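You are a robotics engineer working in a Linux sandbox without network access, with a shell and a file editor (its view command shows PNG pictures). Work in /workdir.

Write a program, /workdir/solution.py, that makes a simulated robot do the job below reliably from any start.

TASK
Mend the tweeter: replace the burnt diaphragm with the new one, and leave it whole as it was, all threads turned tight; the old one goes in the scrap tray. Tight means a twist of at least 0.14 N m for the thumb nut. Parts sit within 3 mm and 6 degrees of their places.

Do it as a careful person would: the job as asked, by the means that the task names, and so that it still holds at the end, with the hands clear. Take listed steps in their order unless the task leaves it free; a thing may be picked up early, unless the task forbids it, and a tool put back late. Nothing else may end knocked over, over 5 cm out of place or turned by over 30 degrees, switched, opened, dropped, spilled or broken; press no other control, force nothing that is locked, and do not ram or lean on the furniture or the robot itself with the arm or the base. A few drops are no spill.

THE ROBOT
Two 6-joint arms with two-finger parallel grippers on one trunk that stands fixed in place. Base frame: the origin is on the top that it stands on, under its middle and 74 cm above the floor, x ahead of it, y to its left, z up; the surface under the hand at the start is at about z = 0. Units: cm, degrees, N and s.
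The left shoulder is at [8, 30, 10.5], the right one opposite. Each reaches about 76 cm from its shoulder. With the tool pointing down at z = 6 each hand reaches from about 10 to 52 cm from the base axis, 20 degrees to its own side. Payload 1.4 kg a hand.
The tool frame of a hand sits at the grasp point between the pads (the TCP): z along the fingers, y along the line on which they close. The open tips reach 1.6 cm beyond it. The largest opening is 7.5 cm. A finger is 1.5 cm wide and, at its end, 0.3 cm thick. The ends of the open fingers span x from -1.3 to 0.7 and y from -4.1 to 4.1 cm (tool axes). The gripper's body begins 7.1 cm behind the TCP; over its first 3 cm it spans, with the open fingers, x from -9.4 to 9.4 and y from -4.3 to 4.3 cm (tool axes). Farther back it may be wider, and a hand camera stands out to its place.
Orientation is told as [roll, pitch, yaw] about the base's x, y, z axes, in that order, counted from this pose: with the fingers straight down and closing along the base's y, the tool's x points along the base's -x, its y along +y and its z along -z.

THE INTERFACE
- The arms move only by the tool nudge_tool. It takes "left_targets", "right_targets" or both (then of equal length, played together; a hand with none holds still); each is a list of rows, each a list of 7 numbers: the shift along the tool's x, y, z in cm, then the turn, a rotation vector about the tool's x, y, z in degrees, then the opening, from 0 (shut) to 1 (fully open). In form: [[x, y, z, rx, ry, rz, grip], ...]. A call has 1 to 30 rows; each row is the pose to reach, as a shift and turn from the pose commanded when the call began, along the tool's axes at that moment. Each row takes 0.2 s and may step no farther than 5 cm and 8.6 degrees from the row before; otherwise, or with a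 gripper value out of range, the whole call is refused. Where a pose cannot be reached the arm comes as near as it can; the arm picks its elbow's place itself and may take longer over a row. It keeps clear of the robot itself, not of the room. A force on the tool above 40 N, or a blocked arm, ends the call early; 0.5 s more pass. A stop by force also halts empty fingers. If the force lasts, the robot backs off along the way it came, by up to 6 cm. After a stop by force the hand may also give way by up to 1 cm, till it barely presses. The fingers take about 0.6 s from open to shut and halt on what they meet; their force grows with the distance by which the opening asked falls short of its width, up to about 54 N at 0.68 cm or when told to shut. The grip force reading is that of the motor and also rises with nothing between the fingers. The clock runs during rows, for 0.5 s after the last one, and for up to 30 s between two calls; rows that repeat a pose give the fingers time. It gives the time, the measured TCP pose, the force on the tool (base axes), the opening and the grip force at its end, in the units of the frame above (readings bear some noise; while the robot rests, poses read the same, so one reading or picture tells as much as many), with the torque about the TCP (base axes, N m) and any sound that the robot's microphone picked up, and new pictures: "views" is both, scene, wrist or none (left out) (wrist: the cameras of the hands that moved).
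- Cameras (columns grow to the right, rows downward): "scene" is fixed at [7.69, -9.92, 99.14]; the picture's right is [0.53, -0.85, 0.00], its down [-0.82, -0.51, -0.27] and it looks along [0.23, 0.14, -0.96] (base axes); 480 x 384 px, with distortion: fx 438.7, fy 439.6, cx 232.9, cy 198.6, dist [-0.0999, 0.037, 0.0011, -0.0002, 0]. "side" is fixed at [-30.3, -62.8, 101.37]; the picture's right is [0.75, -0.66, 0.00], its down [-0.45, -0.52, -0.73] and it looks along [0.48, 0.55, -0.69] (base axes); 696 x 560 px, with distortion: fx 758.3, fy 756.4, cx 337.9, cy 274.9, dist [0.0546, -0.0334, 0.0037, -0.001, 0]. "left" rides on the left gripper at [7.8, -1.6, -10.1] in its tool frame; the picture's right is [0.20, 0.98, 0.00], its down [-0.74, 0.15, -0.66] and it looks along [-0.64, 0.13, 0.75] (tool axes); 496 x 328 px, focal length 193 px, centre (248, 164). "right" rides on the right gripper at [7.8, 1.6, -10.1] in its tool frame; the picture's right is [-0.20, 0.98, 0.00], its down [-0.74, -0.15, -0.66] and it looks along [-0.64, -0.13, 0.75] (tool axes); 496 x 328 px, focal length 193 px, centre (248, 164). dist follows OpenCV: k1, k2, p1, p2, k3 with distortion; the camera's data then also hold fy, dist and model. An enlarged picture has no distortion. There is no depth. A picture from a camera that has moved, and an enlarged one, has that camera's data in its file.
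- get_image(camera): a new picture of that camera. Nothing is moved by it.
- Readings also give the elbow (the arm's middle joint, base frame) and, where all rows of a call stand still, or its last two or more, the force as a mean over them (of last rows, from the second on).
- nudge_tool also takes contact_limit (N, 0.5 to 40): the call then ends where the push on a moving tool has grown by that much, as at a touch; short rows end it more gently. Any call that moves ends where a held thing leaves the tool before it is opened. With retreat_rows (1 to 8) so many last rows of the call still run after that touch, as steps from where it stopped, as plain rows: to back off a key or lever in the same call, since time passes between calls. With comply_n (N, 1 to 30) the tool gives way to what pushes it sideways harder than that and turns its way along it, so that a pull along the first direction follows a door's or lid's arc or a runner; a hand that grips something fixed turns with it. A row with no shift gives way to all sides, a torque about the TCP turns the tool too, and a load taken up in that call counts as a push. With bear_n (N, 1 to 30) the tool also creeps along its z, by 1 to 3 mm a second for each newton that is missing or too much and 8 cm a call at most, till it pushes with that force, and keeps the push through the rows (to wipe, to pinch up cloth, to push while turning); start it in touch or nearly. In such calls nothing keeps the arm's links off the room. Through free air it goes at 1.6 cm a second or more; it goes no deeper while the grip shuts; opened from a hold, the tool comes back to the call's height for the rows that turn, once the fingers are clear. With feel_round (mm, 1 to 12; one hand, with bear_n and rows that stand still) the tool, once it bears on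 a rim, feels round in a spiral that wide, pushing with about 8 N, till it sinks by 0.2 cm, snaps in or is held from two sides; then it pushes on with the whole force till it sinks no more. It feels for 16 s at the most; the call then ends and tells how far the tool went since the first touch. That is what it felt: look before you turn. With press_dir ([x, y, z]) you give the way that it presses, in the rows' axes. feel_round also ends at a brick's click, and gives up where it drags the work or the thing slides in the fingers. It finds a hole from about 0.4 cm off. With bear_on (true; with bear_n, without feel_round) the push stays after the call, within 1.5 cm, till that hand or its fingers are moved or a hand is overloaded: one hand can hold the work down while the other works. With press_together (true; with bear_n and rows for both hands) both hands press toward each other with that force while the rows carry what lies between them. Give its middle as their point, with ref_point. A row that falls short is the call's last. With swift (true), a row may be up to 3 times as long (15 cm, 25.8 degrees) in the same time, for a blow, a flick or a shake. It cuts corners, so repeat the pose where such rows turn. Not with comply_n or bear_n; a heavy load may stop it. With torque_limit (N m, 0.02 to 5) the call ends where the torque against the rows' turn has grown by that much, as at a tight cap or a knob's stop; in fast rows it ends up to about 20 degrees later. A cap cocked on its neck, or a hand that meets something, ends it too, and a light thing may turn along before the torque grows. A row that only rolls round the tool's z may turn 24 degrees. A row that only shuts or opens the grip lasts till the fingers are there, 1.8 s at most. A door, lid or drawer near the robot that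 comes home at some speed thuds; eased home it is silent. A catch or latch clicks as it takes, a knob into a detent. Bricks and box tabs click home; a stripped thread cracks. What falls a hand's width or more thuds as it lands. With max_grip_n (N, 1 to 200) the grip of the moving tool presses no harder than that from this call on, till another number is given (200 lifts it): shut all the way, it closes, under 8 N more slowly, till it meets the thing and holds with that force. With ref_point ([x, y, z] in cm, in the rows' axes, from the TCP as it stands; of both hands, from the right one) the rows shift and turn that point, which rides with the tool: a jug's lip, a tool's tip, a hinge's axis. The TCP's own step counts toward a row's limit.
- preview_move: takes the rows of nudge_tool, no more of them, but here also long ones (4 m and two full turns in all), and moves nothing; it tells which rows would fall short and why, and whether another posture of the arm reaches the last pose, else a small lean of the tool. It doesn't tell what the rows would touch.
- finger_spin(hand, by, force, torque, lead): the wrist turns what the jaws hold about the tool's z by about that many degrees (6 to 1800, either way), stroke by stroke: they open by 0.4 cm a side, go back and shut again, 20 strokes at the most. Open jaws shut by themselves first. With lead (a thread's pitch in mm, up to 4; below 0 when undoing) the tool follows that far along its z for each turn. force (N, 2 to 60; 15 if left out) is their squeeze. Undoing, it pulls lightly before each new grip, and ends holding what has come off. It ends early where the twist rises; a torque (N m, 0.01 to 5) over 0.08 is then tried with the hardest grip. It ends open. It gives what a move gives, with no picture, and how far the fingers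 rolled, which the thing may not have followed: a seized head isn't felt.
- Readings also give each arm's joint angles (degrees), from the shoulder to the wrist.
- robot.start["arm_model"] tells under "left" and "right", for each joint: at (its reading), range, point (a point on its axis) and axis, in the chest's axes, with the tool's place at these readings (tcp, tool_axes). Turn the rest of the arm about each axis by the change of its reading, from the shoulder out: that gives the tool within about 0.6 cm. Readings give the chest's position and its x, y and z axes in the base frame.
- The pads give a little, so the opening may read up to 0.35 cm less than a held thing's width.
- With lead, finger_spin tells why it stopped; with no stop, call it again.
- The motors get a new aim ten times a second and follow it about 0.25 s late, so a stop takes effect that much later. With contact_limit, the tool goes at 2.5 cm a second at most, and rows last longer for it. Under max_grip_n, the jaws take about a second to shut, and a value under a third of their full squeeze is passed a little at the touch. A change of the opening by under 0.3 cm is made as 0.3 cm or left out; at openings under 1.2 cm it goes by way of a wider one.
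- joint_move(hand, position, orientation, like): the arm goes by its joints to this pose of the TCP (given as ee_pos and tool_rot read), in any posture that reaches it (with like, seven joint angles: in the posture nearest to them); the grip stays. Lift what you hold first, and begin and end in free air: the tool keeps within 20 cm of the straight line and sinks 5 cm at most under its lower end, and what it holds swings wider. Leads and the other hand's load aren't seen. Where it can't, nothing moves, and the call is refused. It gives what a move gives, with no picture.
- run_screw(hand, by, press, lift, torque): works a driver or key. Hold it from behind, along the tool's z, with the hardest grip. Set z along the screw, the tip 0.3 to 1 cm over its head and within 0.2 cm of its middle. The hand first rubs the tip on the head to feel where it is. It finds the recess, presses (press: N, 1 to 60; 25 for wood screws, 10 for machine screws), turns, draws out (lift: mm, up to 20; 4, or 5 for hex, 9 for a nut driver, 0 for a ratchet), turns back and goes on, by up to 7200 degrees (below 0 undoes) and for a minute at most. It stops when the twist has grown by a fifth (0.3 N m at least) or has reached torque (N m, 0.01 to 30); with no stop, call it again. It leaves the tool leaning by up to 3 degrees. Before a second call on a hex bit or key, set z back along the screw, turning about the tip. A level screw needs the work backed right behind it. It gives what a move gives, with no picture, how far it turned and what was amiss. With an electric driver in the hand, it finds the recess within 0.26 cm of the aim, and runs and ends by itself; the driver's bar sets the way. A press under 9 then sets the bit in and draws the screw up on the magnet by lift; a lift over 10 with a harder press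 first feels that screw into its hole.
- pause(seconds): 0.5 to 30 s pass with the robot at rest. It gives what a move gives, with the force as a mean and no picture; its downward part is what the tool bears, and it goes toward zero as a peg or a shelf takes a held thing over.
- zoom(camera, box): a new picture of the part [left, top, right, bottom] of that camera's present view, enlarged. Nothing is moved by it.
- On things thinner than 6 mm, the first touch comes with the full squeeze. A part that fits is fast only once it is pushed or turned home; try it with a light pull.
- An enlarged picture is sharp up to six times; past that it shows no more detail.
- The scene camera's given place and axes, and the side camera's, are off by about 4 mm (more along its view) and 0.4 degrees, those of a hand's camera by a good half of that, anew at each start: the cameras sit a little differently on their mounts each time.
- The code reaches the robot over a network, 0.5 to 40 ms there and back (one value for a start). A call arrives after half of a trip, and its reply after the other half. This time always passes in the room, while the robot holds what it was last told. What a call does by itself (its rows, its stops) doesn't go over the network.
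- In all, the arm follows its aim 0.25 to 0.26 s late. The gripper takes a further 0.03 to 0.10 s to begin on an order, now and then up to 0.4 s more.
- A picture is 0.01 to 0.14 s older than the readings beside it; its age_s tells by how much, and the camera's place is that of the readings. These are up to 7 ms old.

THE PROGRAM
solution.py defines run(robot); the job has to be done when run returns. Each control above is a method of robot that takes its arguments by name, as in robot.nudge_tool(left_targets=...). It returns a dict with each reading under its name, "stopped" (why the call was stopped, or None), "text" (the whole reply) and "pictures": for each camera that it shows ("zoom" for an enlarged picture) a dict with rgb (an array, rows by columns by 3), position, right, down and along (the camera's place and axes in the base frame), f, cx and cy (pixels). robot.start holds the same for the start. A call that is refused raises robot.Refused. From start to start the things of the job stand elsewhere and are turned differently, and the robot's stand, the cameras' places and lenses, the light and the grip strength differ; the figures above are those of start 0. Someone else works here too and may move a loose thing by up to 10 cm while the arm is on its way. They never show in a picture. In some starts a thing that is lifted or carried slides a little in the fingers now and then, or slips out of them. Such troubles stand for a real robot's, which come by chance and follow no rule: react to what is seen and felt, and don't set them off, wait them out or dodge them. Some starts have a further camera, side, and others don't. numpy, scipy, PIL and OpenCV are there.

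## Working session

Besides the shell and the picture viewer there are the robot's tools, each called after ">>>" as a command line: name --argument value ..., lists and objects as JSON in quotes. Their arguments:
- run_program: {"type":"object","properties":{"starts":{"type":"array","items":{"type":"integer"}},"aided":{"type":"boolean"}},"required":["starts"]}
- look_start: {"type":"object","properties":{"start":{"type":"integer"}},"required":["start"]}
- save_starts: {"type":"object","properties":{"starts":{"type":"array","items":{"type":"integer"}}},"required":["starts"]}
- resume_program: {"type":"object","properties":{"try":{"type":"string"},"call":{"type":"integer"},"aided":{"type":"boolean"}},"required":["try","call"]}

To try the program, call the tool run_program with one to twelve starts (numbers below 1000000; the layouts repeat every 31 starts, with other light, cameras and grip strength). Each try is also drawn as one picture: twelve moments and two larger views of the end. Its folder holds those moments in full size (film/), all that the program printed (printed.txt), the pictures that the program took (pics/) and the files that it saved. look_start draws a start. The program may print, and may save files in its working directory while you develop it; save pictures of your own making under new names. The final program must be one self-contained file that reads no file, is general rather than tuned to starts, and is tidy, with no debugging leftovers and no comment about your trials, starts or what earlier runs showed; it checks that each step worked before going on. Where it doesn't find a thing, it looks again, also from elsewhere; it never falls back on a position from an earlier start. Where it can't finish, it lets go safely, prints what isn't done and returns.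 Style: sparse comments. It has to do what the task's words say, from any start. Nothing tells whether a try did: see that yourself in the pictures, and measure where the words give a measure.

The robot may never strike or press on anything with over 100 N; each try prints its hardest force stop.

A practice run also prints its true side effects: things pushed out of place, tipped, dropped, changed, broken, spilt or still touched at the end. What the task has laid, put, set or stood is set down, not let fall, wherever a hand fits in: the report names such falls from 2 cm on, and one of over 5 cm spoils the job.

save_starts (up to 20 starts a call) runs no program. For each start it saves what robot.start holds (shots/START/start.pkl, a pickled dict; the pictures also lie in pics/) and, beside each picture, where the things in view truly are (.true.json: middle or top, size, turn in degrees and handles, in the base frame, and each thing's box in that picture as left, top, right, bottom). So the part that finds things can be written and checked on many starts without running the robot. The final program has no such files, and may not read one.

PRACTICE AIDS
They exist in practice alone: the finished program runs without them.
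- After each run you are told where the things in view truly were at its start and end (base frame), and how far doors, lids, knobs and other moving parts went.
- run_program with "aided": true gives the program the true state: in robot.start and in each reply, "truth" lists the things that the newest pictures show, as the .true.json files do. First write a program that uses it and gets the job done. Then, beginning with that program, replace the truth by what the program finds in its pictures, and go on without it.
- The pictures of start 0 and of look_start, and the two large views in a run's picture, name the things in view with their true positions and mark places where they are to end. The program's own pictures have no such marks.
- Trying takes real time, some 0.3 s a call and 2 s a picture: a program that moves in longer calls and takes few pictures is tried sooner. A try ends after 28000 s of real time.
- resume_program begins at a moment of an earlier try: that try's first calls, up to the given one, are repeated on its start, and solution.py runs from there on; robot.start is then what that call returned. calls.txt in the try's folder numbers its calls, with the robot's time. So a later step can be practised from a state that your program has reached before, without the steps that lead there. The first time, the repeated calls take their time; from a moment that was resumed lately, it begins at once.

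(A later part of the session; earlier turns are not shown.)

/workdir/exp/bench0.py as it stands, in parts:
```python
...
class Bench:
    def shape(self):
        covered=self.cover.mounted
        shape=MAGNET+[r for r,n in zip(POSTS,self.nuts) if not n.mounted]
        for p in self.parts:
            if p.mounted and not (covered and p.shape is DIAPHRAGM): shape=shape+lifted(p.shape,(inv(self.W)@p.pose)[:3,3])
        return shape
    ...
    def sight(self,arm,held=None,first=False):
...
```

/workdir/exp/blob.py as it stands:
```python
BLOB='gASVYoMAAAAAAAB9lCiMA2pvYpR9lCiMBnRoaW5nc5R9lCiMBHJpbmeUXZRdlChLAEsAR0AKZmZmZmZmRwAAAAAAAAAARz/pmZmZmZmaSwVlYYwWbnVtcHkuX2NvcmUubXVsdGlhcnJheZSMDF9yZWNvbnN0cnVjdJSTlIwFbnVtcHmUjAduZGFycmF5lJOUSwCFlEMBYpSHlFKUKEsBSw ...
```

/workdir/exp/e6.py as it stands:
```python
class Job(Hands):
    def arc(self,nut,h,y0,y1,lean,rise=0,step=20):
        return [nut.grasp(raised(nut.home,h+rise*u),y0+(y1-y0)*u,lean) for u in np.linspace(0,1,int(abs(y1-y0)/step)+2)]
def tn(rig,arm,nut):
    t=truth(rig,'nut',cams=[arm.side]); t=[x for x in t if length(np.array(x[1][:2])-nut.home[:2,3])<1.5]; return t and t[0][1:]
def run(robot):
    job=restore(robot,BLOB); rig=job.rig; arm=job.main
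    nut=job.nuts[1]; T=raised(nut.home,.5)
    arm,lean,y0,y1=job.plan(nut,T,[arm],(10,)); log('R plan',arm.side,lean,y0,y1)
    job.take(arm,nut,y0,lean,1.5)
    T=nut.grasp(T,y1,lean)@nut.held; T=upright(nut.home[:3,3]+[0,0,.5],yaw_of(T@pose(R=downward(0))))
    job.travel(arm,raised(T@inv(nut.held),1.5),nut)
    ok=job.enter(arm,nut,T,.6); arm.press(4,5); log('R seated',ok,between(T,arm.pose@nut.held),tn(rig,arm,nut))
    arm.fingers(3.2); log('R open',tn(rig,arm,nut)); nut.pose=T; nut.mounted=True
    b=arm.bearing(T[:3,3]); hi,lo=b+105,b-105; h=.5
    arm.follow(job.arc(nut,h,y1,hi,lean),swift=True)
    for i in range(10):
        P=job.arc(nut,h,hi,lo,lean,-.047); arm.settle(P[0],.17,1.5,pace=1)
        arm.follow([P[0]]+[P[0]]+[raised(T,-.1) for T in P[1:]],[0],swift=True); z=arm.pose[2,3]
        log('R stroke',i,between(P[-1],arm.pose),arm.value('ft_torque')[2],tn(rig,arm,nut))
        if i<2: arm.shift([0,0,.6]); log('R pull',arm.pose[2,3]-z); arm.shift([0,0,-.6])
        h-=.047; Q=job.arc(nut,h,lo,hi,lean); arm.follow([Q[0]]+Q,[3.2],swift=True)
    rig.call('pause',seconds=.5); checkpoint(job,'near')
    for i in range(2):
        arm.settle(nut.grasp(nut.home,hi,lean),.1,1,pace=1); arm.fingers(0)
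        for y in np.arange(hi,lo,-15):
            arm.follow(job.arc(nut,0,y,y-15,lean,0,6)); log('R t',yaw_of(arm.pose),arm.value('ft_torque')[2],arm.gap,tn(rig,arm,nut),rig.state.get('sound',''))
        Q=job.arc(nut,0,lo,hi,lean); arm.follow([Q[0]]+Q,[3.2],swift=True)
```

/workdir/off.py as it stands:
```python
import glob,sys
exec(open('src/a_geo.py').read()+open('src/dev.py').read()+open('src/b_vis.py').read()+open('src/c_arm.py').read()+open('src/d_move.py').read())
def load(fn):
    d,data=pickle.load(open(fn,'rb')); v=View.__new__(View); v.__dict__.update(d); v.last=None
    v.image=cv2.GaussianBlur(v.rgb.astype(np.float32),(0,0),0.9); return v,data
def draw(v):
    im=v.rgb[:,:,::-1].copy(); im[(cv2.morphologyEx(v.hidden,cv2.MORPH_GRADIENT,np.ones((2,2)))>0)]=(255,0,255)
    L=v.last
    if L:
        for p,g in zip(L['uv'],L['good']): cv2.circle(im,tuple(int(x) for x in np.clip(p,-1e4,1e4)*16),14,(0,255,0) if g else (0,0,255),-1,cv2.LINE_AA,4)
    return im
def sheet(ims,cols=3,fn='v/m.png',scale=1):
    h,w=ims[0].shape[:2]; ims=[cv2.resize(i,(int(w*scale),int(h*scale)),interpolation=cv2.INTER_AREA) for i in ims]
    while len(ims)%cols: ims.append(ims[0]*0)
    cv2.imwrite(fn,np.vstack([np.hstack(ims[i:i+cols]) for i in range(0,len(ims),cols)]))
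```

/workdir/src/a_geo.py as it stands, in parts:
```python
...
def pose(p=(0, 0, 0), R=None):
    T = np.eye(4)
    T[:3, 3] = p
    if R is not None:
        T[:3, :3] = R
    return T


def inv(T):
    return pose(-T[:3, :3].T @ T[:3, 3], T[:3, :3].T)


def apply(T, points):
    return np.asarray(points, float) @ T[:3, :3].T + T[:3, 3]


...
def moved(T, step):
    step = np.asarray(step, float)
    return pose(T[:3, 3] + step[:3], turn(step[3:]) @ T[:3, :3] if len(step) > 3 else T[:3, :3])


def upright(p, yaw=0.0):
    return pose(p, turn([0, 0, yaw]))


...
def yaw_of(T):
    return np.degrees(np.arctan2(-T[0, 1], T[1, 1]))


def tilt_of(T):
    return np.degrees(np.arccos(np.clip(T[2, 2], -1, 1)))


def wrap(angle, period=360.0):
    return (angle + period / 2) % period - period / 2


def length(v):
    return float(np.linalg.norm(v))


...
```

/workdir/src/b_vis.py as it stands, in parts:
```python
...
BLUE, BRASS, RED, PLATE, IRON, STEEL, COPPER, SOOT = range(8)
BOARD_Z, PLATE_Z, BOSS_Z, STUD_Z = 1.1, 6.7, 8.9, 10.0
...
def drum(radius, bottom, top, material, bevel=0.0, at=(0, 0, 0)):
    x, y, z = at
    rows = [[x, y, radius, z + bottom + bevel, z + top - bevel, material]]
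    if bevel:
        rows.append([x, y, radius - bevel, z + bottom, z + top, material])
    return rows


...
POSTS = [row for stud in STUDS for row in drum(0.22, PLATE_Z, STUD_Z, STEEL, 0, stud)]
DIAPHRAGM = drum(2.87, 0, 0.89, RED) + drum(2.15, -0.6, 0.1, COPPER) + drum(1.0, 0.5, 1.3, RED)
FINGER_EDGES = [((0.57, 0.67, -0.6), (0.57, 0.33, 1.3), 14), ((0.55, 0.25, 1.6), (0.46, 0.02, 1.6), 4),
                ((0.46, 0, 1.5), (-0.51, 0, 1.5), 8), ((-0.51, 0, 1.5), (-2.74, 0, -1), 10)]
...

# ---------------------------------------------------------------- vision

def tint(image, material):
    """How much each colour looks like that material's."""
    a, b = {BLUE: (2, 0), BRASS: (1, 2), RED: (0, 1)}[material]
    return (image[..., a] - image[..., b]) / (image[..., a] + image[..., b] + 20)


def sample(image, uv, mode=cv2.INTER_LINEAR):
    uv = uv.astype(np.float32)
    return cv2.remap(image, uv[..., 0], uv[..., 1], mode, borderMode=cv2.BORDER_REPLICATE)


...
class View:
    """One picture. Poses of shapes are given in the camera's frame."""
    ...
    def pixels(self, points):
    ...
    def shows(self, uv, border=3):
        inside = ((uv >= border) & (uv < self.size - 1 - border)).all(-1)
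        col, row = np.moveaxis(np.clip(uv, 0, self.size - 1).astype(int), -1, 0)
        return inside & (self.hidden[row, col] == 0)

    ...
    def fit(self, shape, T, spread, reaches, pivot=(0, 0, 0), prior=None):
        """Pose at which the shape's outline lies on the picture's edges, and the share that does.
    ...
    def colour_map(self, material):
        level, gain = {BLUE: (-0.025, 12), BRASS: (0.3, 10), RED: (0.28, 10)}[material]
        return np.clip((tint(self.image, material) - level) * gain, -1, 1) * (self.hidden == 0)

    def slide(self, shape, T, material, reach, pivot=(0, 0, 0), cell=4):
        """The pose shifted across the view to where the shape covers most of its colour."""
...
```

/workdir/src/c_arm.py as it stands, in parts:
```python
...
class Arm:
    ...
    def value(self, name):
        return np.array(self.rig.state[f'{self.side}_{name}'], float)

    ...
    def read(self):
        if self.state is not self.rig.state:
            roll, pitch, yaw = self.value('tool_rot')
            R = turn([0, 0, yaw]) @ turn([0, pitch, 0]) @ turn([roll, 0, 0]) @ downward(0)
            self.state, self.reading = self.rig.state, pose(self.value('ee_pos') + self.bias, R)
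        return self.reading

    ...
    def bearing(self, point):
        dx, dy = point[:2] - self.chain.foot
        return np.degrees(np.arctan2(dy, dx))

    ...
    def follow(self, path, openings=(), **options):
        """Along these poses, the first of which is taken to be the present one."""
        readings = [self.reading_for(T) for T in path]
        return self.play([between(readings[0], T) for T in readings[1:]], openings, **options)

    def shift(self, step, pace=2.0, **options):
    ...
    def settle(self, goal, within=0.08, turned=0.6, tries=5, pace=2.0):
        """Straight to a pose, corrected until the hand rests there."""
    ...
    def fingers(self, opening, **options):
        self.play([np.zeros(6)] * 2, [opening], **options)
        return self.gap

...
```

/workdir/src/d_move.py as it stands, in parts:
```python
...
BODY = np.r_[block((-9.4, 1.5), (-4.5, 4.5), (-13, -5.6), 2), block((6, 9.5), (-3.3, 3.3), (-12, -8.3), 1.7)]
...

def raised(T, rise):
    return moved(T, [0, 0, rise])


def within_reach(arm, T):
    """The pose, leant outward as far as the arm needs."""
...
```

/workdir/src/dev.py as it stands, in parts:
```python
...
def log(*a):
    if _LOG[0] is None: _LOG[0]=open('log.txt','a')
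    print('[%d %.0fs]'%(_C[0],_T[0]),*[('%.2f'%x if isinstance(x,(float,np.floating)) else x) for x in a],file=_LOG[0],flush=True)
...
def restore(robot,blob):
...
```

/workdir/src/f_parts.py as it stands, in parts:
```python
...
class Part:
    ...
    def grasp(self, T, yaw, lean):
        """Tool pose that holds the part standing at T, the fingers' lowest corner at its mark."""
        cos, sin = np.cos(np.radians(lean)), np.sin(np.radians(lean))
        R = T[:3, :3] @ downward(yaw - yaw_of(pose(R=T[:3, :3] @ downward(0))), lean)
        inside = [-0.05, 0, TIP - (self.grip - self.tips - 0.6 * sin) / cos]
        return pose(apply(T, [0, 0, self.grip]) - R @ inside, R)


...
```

```bash
cd /workdir
python3 - <<'E'
s=open('exp/e6.py').read()
s=s[:s.index('def run')]+'''def run(robot):
    job=restore(robot,BLOB); rig=job.rig; arm=job.main; nut=job.nuts[1]; lean=10
    b=arm.bearing(nut.home[:3,3]); hi,lo=b+105,b-105
    def say(w): log('R',w,yaw_of(arm.pose),arm.value('ft_torque')[2],arm.gap,tn(rig,arm,nut),rig.state['stopped'],[k for k in rig.state if 'sound' in k or 'hear' in k])
    def back():
        y=yaw_of(arm.pose); y=b+wrap(y-b); Q=job.arc(nut,0,y,hi,lean); arm.follow([Q[0]]+Q,[3.2],swift=True); arm.settle(nut.grasp(nut.home,hi,lean),.15,1.5,pace=1)
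    back()
    P=job.arc(nut,0,hi,lo,lean); arm.follow([P[0]]+P,[0],swift=True,torque_limit=.15,max_grip_n=22); say('swift'); back(); say('open')
    P=job.arc(nut,0,hi,lo,lean); arm.follow([P[0]]+P,[0],swift=True,torque_limit=.15,max_grip_n=22); say('swift'); back()
    for lim in (.2,.25,.25,.3):
        arm.fingers(0,max_grip_n=40); arm.follow(job.arc(nut,0,hi,hi-70,lean,0,3),torque_limit=lim); say('slow %.2f'%lim); back()
    arm.fingers(0,max_grip_n=200)
    for y in np.arange(hi,hi-120,-10):
        arm.follow(job.arc(nut,0,y,y-10,lean,0,6)); say('hard')
    back()
    for i in range(2):
        arm.fingers(0,max_grip_n=200); P=job.arc(nut,0,hi-i*20,hi+8,lean,0,3)
    arm.fingers(3.2); arm.shift([0,0,2]); job.sight(arm)
'''
open('exp/e7.py','w').write(s)
E
./blob.sh runs/016_start0/cp_near_362.pkl; ./mk.sh src/d_move.py src/f_parts.py exp/bench0.py src/g_hands.py exp/blob.py exp/e7.py
```

```text
(no output)
```

>>> resume_program --try "016_start0" --call 362 --aided true

```text
start 0: the program ran to its end; ended at 605 s after 60 calls; force stops 0; side effects: none; picture: runs/017_start0/film.png
truly, at the start (base frame, cm): new diaphragm middle [25.0, 18.8, 2.1], turned -33.0 degrees; back cover middle [32.0, 2.5, 8.5], turned -90.0 degrees; thumb nut middle [28.9, -1.5, 9.6], turned -90.0 degrees; thumb nut middle [35.8, 2.5, 9.6], turned -90.0 degrees; thumb nut middle [28.9, 6.5, 9.6], turned -90.0 degrees; scrap tray top [35.2, -19.0, 1.5], turned -93.0 degrees; scrap tray middle [35.2, -19.0, 2.4], turned -93.0 degrees; tweeter magnet middle [31.2, 2.5, 5.6], turned -90.0 degrees; tweeter leaflet middle [57.8, 5.0, 13.3], turned -90.0 degrees; brown job board middle [30.7, 2.5, 1.0], turned -90.0 degrees
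truly, at the end (base frame, cm): back cover middle [32.0, 2.5, 8.5], turned -91.0 degrees; thumb nut middle [32.3, 13.5, 1.8], turned -61.0 degrees; thumb nut middle [41.2, -4.4, 1.8], turned -138.0 degrees; thumb nut middle [28.9, 6.5, 9.6], turned 168.0 degrees; burnt diaphragm middle [35.9, -18.7, 2.5], turned -69.0 degrees; scrap tray top [35.2, -19.0, 1.5], turned -93.0 degrees; tweeter magnet middle [31.2, 2.5, 5.6], turned -90.0 degrees; brown job board middle [30.7, 2.5, 1.0], turned -90.0 degrees; scrap tray middle [35.2, -19.0, 2.4], turned -93.0 degrees; tweeter leaflet middle [57.8, 5.0, 13.3], turned -90.0 degrees
```

```bash
cd /workdir; grep -E '\] (R )' runs/017_start0/log.txt | sed -E 's/^\[([0-9]+) [0-9]+s\] R?/\1/; s/thumb nut/n/g; s/ +/ /g' | cut -c1-170; grep -iE 'sound|crack|click' runs/017_start0/log.txt | cut -c150-400 | head -3
```

```text
367 swift -62.33 -0.04 1.78 ([28.9, 6.5, 9.6], -153.0, 0) stopped in row 8 (left hand): the torque grew by the amount asked; the commanded pose is now the measured one []
370 open 59.41 -0.01 3.19 ([28.9, 6.5, 9.6], -153.0, 0) None []
372 swift 21.68 -0.05 1.81 ([28.9, 6.5, 9.6], -155.0, 0) stopped in row 4 (left hand): the torque grew by the amount asked; the commanded pose is now the measured one []
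376 slow 0.20 57.40 -0.01 1.85 ([28.9, 6.5, 9.6], -159.0, 0) stopped in row 3 (left hand): the torque grew by the amount asked; the commanded pose is now the measured one
380 slow 0.25 56.61 0.04 1.81 ([28.9, 6.5, 9.6], -162.0, 0) stopped in row 3 (left hand): the torque grew by the amount asked; the commanded pose is now the measured one 
384 slow 0.25 57.29 -0.16 1.78 ([28.9, 6.5, 9.6], -166.0, 0) stopped in row 3 (left hand): the torque grew by the amount asked; the commanded pose is now the measured one
388 slow 0.30 57.34 -0.03 1.78 ([28.9, 6.5, 9.6], -167.0, 0) stopped in row 3 (left hand): the torque grew by the amount asked; the commanded pose is now the measured one
393 hard 52.11 0.48 1.76 ([28.9, 6.5, 9.6], -171.0, 0) None []
395 hard 42.72 0.62 1.76 ([28.9, 6.5, 9.6], -180.0, 0) None []
397 hard 33.21 0.66 1.78 ([28.9, 6.5, 9.6], 173.0, 0) None []
399 hard 22.99 0.49 1.85 ([28.9, 6.5, 9.6], 170.0, 0) None []
401 hard 12.22 0.28 1.89 ([28.9, 6.5, 9.6], 170.0, 0) None []
403 hard 1.27 0.19 1.85 ([28.9, 6.5, 9.6], 169.0, 0) None []
405 hard -8.95 0.11 1.76 ([28.9, 6.5, 9.6], 169.0, 0) None []
407 hard -16.27 0.72 1.78 ([28.9, 6.5, 9.6], 169.0, 0) None []
409 hard -27.19 0.49 1.87 ([28.9, 6.5, 9.6], 168.0, 0) None []
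411 hard -38.33 0.26 1.87 ([28.9, 6.5, 9.6], 168.0, 0) None []
413 hard -49.52 0.07 1.81 ([28.9, 6.5, 9.6], 168.0, 0) None []
415 hard -58.07 0.38 1.74 ([28.9, 6.5, 9.6], 168.0, 0) None []
422 sight 0.81 [ 0.06 -0.04 0.12 -0.71 0.39 0.54] s066_tw
```

```bash
cd /workdir
cat > t.py <<'E'
exec(open('off.py').read())
import json
S={}
ims=[]
for i in range(31):
    st=pickle.load(open(f'shots/{i}/start.pkl','rb')); d={}
    for f in glob.glob(f'shots/{i}/pics/*.true.json'):
        for t in json.load(open(f))['things']:
            if 'centre' in t: d[t['name']]=t
    c=np.array(d['tweeter magnet']['centre'])*[1,1,0]
    for cam in ('scene','side'):
        v=View(st['pictures'][cam]); I=inv(v.pose)
        def col(P):
            uv=v.pixels(apply(I,P)); return np.median(sample(v.image,uv[None])[0],0)
        g=np.mgrid[-13:12:1,-30:30:1].reshape(2,-1).T; a=np.linspace(0,6.28,30)
        ring=lambda p,r,z:np.c_[p[0]+r*np.cos(a),p[1]+r*np.sin(a),0*a+z]
        out=dict(board=col(np.c_[g,np.full(len(g),1.1)]+c),cover=col(ring(c,2.5,9)),tray=col(ring(d['scrap tray']['centre'],2.5,1.5)),table=col(np.c_[g[:,0]*0-18,g[:,1]*.5,g[:,0]*0]+c))
        for k,x in out.items(): S.setdefault(k,[]).append([tint(x,m) for m in (BLUE,BRASS,RED)]+[x.max()/255])
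        if cam=='scene' and i in (1,3,5,8,11,13,15,18,22,25,28,30):
            x,y=np.mgrid[60:5:-.3,50:-50:-.3]; ims.append(sample(v.rgb,v.pixels(apply(I,np.stack([x,y,0*x+1.1],-1))))[:,:,::-1])
for k,x in S.items(): print(k,'\n',np.percentile(x,[0,5,50,95,100],axis=0).T)
sheet(ims,4)
E
python3 t.py
```

```text
board 
 [[-0.34 -0.31 -0.28 -0.23 -0.18]
 [ 0.1   0.12  0.15  0.17  0.18]
 [ 0.07  0.11  0.13  0.16  0.17]
 [ 0.45  0.49  0.55  0.68  0.81]]
cover 
 [[-0.06  0.03  0.14  0.2   0.26]
 [-0.11 -0.09 -0.06 -0.02  0.08]
 [-0.16 -0.12 -0.08 -0.02  0.02]
 [ 0.33  0.39  0.49  0.62  0.69]]
tray 
 [[-0.66 -0.63 -0.49 -0.08  0.01]
 [ 0.    0.03  0.39  0.52  0.56]
 [-0.01  0.04  0.12  0.17  0.18]
 [ 0.25  0.41  0.91  1.    1.  ]]
table 
 [[-0.14 -0.13 -0.09 -0.05  0.02]
 [ 0.01  0.03  0.05  0.07  0.08]
 [-0.03  0.02  0.04  0.07  0.07]
 [ 0.61  0.64  0.74  0.92  1.  ]]
```

View /workdir/v/m.png

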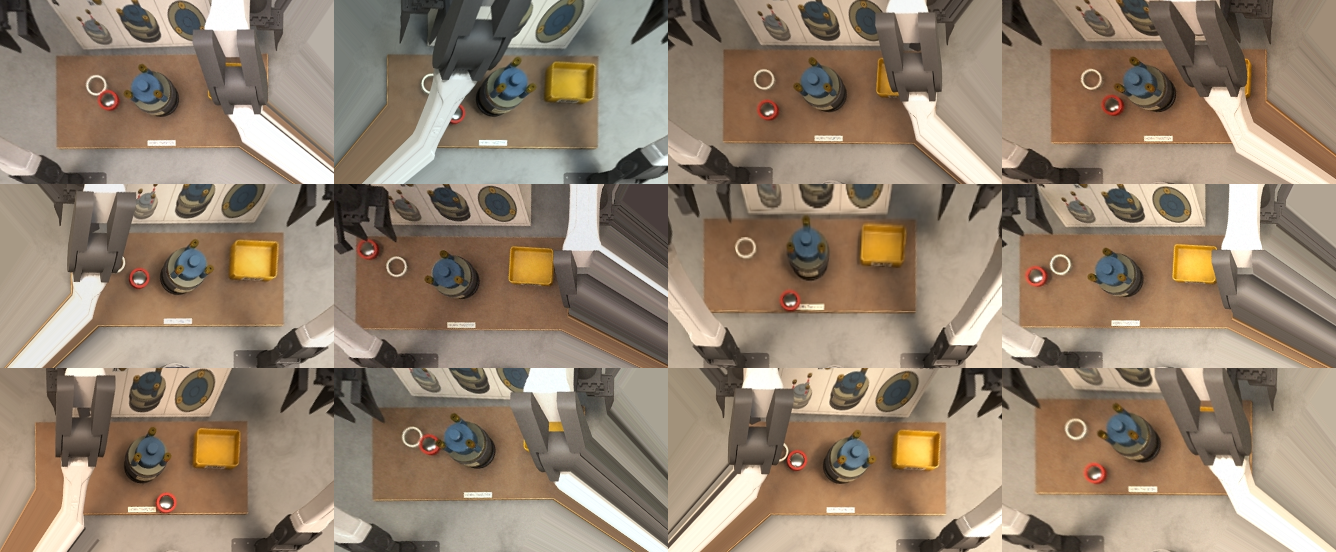

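```bash
cd /workdir && cat > t.py <<'E'
exec(open('off.py').read())
ims=[]
for i in (0,4,7,12,16,19,22,29):
    st=pickle.load(open(f'shots/{i}/start.pkl','rb'))
    out=None
    for cam in ('side','scene'):
        v=View(st['pictures'][cam]); I=inv(v.pose)
        x,y=np.mgrid[75:-15:-.55,95:-95:-.55]; uv=v.pixels(apply(I,np.stack([x,y,0*x],-1))); im=sample(v.rgb,uv)[:,:,::-1].copy(); ok=v.shows(uv)
        if out is None: out=im*ok[...,None]; seen=ok
        else: out[ok&~seen]=im[ok&~seen]
    for s in (1,-1): cv2.circle(out,(int((95-s*42.6)/.55),int((75-24)/.55)),18,(255,0,255),1)
    ims.append(out)
sheet(ims,4)
E
python3 t.py
```

```text
(no output)
```

View /workdir/v/m.png

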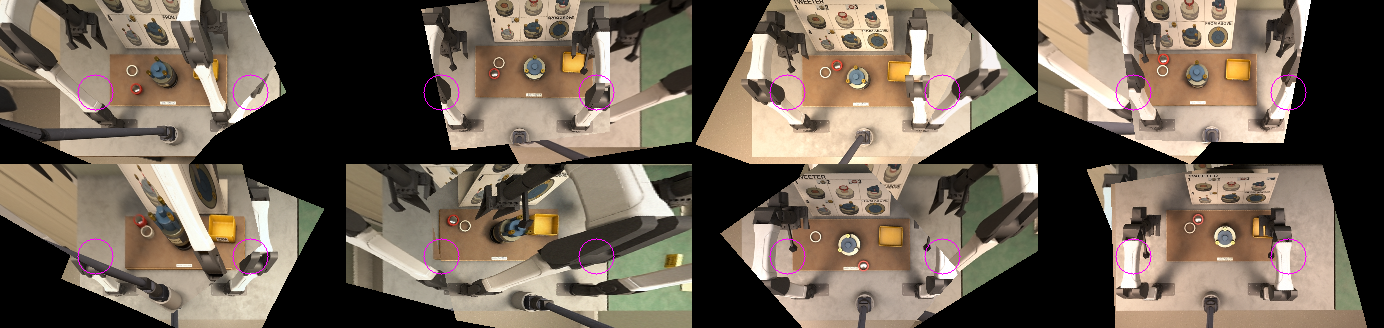

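```bash
cd /workdir && python3 - <<'E'
s=open('src/a_geo.py').read()
s=s.replace('''def tilt_of(T):''','''def heading_of(T):
    return np.degrees(np.arctan2(T[1, 0] - T[0, 1], T[0, 0] + T[1, 1]))


def tilt_of(T):''')
s=s.replace('''def upright(p, yaw''','''def raised(T, rise):
    return moved(T, [0, 0, rise])


def upright(p, yaw''')
open('src/a_geo.py','w').write(s)

s=open('src/b_vis.py').read()
s=s.replace('''    a, b = {BLUE: (2, 0), BRASS: (1, 2), RED: (0, 1)}[material]
    return (image[..., a] - image[..., b]) / (image[..., a] + image[..., b] + 20)
''','''    def excess(a, b):
        return (image[..., a] - image[..., b]) / (image[..., a] + image[..., b] + 20)

    if material == RED:
        return excess(0, 1) - excess(1, 2)
    return excess(2, 0) if material == BLUE else excess(1, 2)
''')
s=s.replace('RED: (0.28, 10)}','RED: (0.06, 15)}')
a=s.index('NUT ='); b=s.index('COVER =')
s=s[:a]+'NUT = drum(0.98, 0.45, 1.4, BRASS, 0.05) + drum(0.65, 0, 0.5, BRASS) + drum(0.3, -0.003, 1.403, SOOT)\n'+s[b:]
a=s.index('DIAPHRAGM ='); b=s.index('FINGER_EDGES =')
s=s[:a]+'''SEAT = drum(2.35, PLATE_Z, PLATE_Z + 0.003, SOOT)
BURNT = drum(2.87, 0, 0.89, RED) + drum(2.15, -0.6, 0.1, COPPER) + drum(1.0, 0.5, 1.3, RED)
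FRESH = BURNT[:2] + drum(2.2, 0.8, 0.893, STEEL) + drum(1.0, 0.5, 1.3, STEEL)
TRAY = np.array([12.5, 10.5])
TRAY_FLOOR, TRAY_RIM = 0.4, 2.6
'''+s[b:]
s=s.replace('''def sample(''','''def around(point, radius, height=1.0):
    a = np.linspace(0, 2 * np.pi, 8, endpoint=False)
    return np.asarray(point) + [(radius * np.cos(k), radius * np.sin(k), z) for k in a for z in (-height, height)]


def sample(''')
s+='''
    def match(self, shape, guesses, material, reach, spread, pivot, slack=0.5):
        """The best fit, in the base's frame, from poses that are known to within reach at their height."""
        results, eye, camera = [], self.pose[:3, 3], inv(self.pose)
        for guess in guesses:
            middle = apply(guess, pivot)
            ray = apply(self.pose @ self.slide(shape, camera @ guess, material, reach, pivot), pivot) - eye
            T = camera @ moved(guess, eye + ray * (middle[2] - eye[2]) / min(ray[2], -1) - middle)
            reaches = np.geomspace(np.clip(slack * self.f[0] / length(ray), 6, 30), 3, 7).round().astype(int)
            results.append(self.fit(shape, T, spread, reaches, pivot))
        T, share = max(results, key=lambda result: result[1])
        self.fit(shape, T, [.001] * 6, (3,), pivot)  #DEV
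        return self.pose @ T, share

    def from_above(self, z):
        """The picture laid on the bench's grid at this height, and the cells that it shows."""
        X = apply(inv(self.pose), np.dstack([GRID, np.full(GRID.shape[:2], z)]))
        uv = self.pixels(X)
        return sample(self.image, uv), self.shows(uv) & (X[..., 2] > 2)

    def patches(self, material, z, stencils, least):
        """Contrast, place and stencil's number of each patch that stands out in this colour, best first."""
        image, shown = self.from_above(z)
        shown = np.float32(shown)
        values = np.clip(tint(image, material), -0.3, 0.45) * shown
        scores = []
        for stencil in stencils:
            means, enough = [], True
            for area in np.float32(stencil):
                count = cv2.filter2D(shown, -1, area, borderType=cv2.BORDER_CONSTANT)
                means.append(cv2.filter2D(values, -1, area, borderType=cv2.BORDER_CONSTANT) / np.maximum(count, 1))
                enough = enough & (count > 0.4 * area.sum())
            scores.append((means[0] - means[1]) * enough)
        which, score, found = np.argmax(scores, 0), np.max(scores, 0), []
        while score.max() > least and len(found) < 5:
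            cell = np.unravel_index(score.argmax(), score.shape)
            found.append((score[cell], np.r_[GRID[cell], z], which[cell]))
            score[np.linalg.norm(GRID - GRID[cell], axis=2) < len(stencils[0][0]) * CELL / 2] = 0
        return found


def cells(reach):
    steps = np.arange(-int(reach / CELL), int(reach / CELL) + 1) * CELL
    return np.meshgrid(steps, steps, indexing='ij')


def round_stencil(inner, outer, margin):
    """The cells of a ring, and those around it."""
    r = np.hypot(*cells(outer + margin + 1.2))
    return (r >= inner) & (r <= outer), (r > outer + margin) & (r < outer + margin + 1.2)


def tray_stencil(heading):
    x, y = cells(10.5)
    cos, sin = np.cos(np.radians(heading)), np.sin(np.radians(heading))
    out = np.maximum(np.abs(x * cos + y * sin) - TRAY[0] / 2, np.abs(y * cos - x * sin) - TRAY[1] / 2)
    return (out < 0) & (out > -2.5), (out > 0) & (out < 2)
'''
s=s.replace('''# ---------------------------------------------------------------- vision
''','''# ---------------------------------------------------------------- vision

CELL = 0.25
GRID = np.dstack(np.mgrid[6:62:CELL, -54:54:CELL])

''')
open('src/b_vis.py','w').write(s)
E
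cat > t.py <<'E'
exec(open('off.py').read())
import json
HEAD=np.arange(0,180,7.5); TS=[tray_stencil(h) for h in HEAD]
for i in range(31):
    st=pickle.load(open(f'shots/{i}/start.pkl','rb')); d={}
    for f in glob.glob(f'shots/{i}/pics/*.true.json'):
        for t in json.load(open(f))['things']:
            if 'centre' in t: d[t['name']]=t
    line=''
    for cam in ('scene','side'):
        v=View(st['pictures'][cam]); t0=time.time()
        for name,args in (('tweeter magnet',(BLUE,9,[round_stencil(0,3.6,1.2)],.1)),('new diaphragm',(RED,2.4,[round_stencil(2,3,.3)],.05)),('scrap tray',(BRASS,2.8,TS,.08))):
            P=v.patches(*args); c=d[name]['centre'][:2]
            good=[k for k,p in enumerate(P) if length(p[1][:2]-c)<3]; bad=[p[0] for k,p in enumerate(P) if k not in good and p[1][0]<d['tweeter magnet']['centre'][0]+15]
            line+=(' %d %.2f %.1f'%(good[0],P[good[0]][0],length(P[good[0]][1][:2]-c)) if good else '     -     ')+' (%.2f)'%max(bad,default=0)
            if 'tray' in name: line+=' %3d'%wrap(HEAD[P[good[0]][2]]-d[name]['yaw'],180) if good else '    '
        line+=' |'
    print('%2d'%i,line.replace('0.','.'))
print(time.time()-t0)
E
python3 t.py
```

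```text
 0  0 .32 1.2 (.00) 0 .23 1.1 (.06) 0 .24 1.1 (.00)   3 | 0 .35 .3 (.14) 0 .26 .6 (.06)     -      (.12)     |
 1  0 .37 1.0 (.13) 0 .26 1.5 (.06)     -      (.00)     | 0 .34 .1 (.00) 0 .29 .3 (.07) 0 .25 .2 (.00)   3 |
 2  0 .35 .9 (.17) 0 .25 .5 (.09) 0 .22 .5 (.00)   3 | 0 .33 .6 (.00) 0 .27 .3 (.08) 0 .23 .4 (.00)   3 |
 3  0 .36 1.0 (.11) 0 .14 1.0 (.07) 0 .25 .7 (.00)   3 | 0 .34 .4 (.00) 0 .29 .2 (.07) 0 .25 .3 (.00)   3 |
 4  0 .33 .7 (.00)     -      (.09) 0 .21 .2 (.00)   3 | 0 .33 .6 (.00) 0 .28 .7 (.07) 0 .23 .3 (.00)   3 |
 5  0 .36 .7 (.12) 0 .25 1.0 (.08) 0 .11 1.4 (.00) -87 | 0 .20 1.3 (.00) 0 .20 .4 (.07) 0 .21 .7 (.00)   3 |
 6  0 .37 .3 (.00) 0 .25 .2 (.11)     -      (.09)     | 0 .24 .9 (.00) 0 .21 .2 (.06) 0 .22 .3 (.00)   3 |
 7  0 .31 .3 (.10) 0 .25 .2 (.07) 0 .23 .0 (.00)   3 | 0 .32 .3 (.14) 0 .27 .4 (.07) 0 .23 .4 (.00)   3 |
 8  0 .34 .9 (.12) 0 .24 1.0 (.08)     -      (.11)     | 0 .30 .7 (.00) 0 .25 .5 (.07) 0 .24 .6 (.00)   3 |
 9  0 .31 .9 (.13) 0 .15 .5 (.08) 0 .22 2.9 (.08) -87 | 0 .34 .3 (.00) 0 .28 .3 (.07) 0 .26 .3 (.00)   3 |
10  0 .34 1.3 (.10) 0 .27 1.1 (.09) 0 .23 1.7 (.00)  -4 | 0 .34 .8 (.10) 0 .28 .4 (.07) 0 .24 .7 (.00)  -4 |
11  0 .36 1.1 (.15) 0 .27 1.2 (.08) 0 .21 1.6 (.00)   3 | 0 .32 .8 (.00) 0 .28 .5 (.09) 0 .25 .5 (.00)   3 |
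12  0 .32 .4 (.14) 0 .18 .7 (.08)     -      (.20)     | 0 .36 .6 (.00) 0 .30 .4 (.08) 0 .26 .8 (.00)   3 |
13  0 .37 .8 (.00) 0 .22 1.0 (.08) 0 .29 .8 (.00)   3 | 0 .19 1.2 (.00) 0 .31 .8 (.09) 0 .24 2.1 (.00)   3 |
14  0 .37 1.2 (.16) 0 .26 1.2 (.07) 0 .08 .9 (.00)   3 | 0 .35 1.1 (.00) 0 .29 .9 (.07) 0 .24 1.0 (.00)   3 |
15  0 .36 .2 (.00) 0 .24 .2 (.07) 0 .23 .8 (.00)   3 | 0 .30 .3 (.00) 0 .25 .1 (.07) 0 .24 .3 (.00)   3 |
16  0 .30 .8 (.00) 0 .25 .7 (.08) 0 .20 .3 (.00)   3 | 0 .23 1.0 (.16) 0 .20 .2 (.10) 0 .23 2.2 (.00) -87 |
17  0 .34 1.2 (.15) 0 .16 1.1 (.08)     -      (.12)     | 0 .35 .4 (.00) 0 .30 .3 (.08) 0 .24 .6 (.00)   3 |
18  0 .37 .6 (.00) 0 .22 .7 (.09) 0 .27 1.4 (.00)   3 | 0 .20 1.1 (.13) 0 .14 .6 (.06) 0 .19 .3 (.00)   3 |
19  0 .35 1.6 (.11) 0 .19 1.8 (.08)     -      (.08)     | 0 .24 .6 (.11) 0 .32 .3 (.13) 0 .23 1.6 (.00)   3 |
20  0 .34 .5 (.15) 0 .22 .5 (.07)     -      (.00)     | 0 .35 .0 (.00) 0 .25 .2 (.07) 0 .25 .0 (.00)   3 |
21  0 .37 .7 (.00) 0 .26 .7 (.08) 0 .25 .5 (.00)   3 | 0 .33 .5 (.00) 0 .29 .2 (.07) 0 .25 .3 (.00)   3 |
22  0 .36 .4 (.12) 0 .26 .3 (.08) 0 .23 .3 (.00)   3 | 0 .25 .3 (.00) 0 .22 .3 (.06) 0 .22 .3 (.00)   3 |
23  0 .34 .7 (.12) 0 .25 .5 (.00)     -      (.00)     | 0 .35 .6 (.00) 0 .27 .3 (.07) 0 .25 .5 (.00)   3 |
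24  0 .37 .7 (.00) 0 .25 .9 (.08) 0 .23 1.5 (.00) -87 | 0 .22 1.5 (.00) 0 .27 .4 (.07) 0 .22 .8 (.00)   3 |
25  0 .36 1.1 (.00) 0 .22 1.2 (.08)     -      (.00)     | 0 .25 .5 (.10) 0 .26 .9 (.06) 0 .21 .8 (.00)   3 |
26  0 .35 .3 (.13)     -      (.09) 0 .20 .4 (.00)   3 | 0 .32 .1 (.00) 0 .24 .2 (.07) 0 .23 .0 (.00)   3 |
27  0 .23 .3 (.11) 1 .07 .7 (.07)     -      (.16)     | 0 .34 .6 (.10) 0 .30 .4 (.07) 0 .21 .6 (.00)   3 |
28  0 .35 .9 (.14) 0 .26 1.1 (.08) 0 .21 .8 (.00)   3 | 0 .35 .5 (.12) 0 .29 .5 (.08) 0 .19 2.2 (.00) -87 |
29  0 .34 .8 (.00) 0 .25 .7 (.07) 0 .22 .9 (.00)  85 | 0 .24 .3 (.00) 0 .21 .1 (.06) 0 .09 .8 (.00)  -4 |
30  0 .34 .9 (.14) 0 .22 1.0 (.00)     -      (.00)     | 0 .35 .8 (.00) 0 .27 .8 (.07) 0 .25 .8 (.00)   3 |
0.6036689281463623
```

```bash
cd /workdir; ls; wc -l src/*.py exp/*.py; cat mk.sh blob.sh
```

```text
__pycache__
blob.sh
exp
mk.sh
mont.py
off.py
pics
runs
shots
show.py
solution.py
src
start0
t.py
v
   130 src/a_geo.py
   290 src/b_vis.py
   218 src/c_arm.py
    85 src/d_move.py
    68 src/dev.py
    38 src/f_parts.py
   123 src/g_hands.py
    39 exp/base.py
    58 exp/bench0.py
     1 exp/blob.py
    35 exp/e1.py
    35 exp/e2.py
    42 exp/e3.py
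   114 exp/e4.py
    26 exp/e5.py
    28 exp/e6.py
    23 exp/e7.py
    16 exp/h.py
    21 exp/kin.py
   114 exp/vis0.py
  1504 total
#!/bin/bash
cd /workdir; cat src/a_geo.py src/dev.py src/b_vis.py src/c_arm.py "$@" > solution.py; python3 -m py_compile solution.py
#!/bin/bash
echo "BLOB='$(base64 -w0 $1)'" > /workdir/exp/blob.py
```

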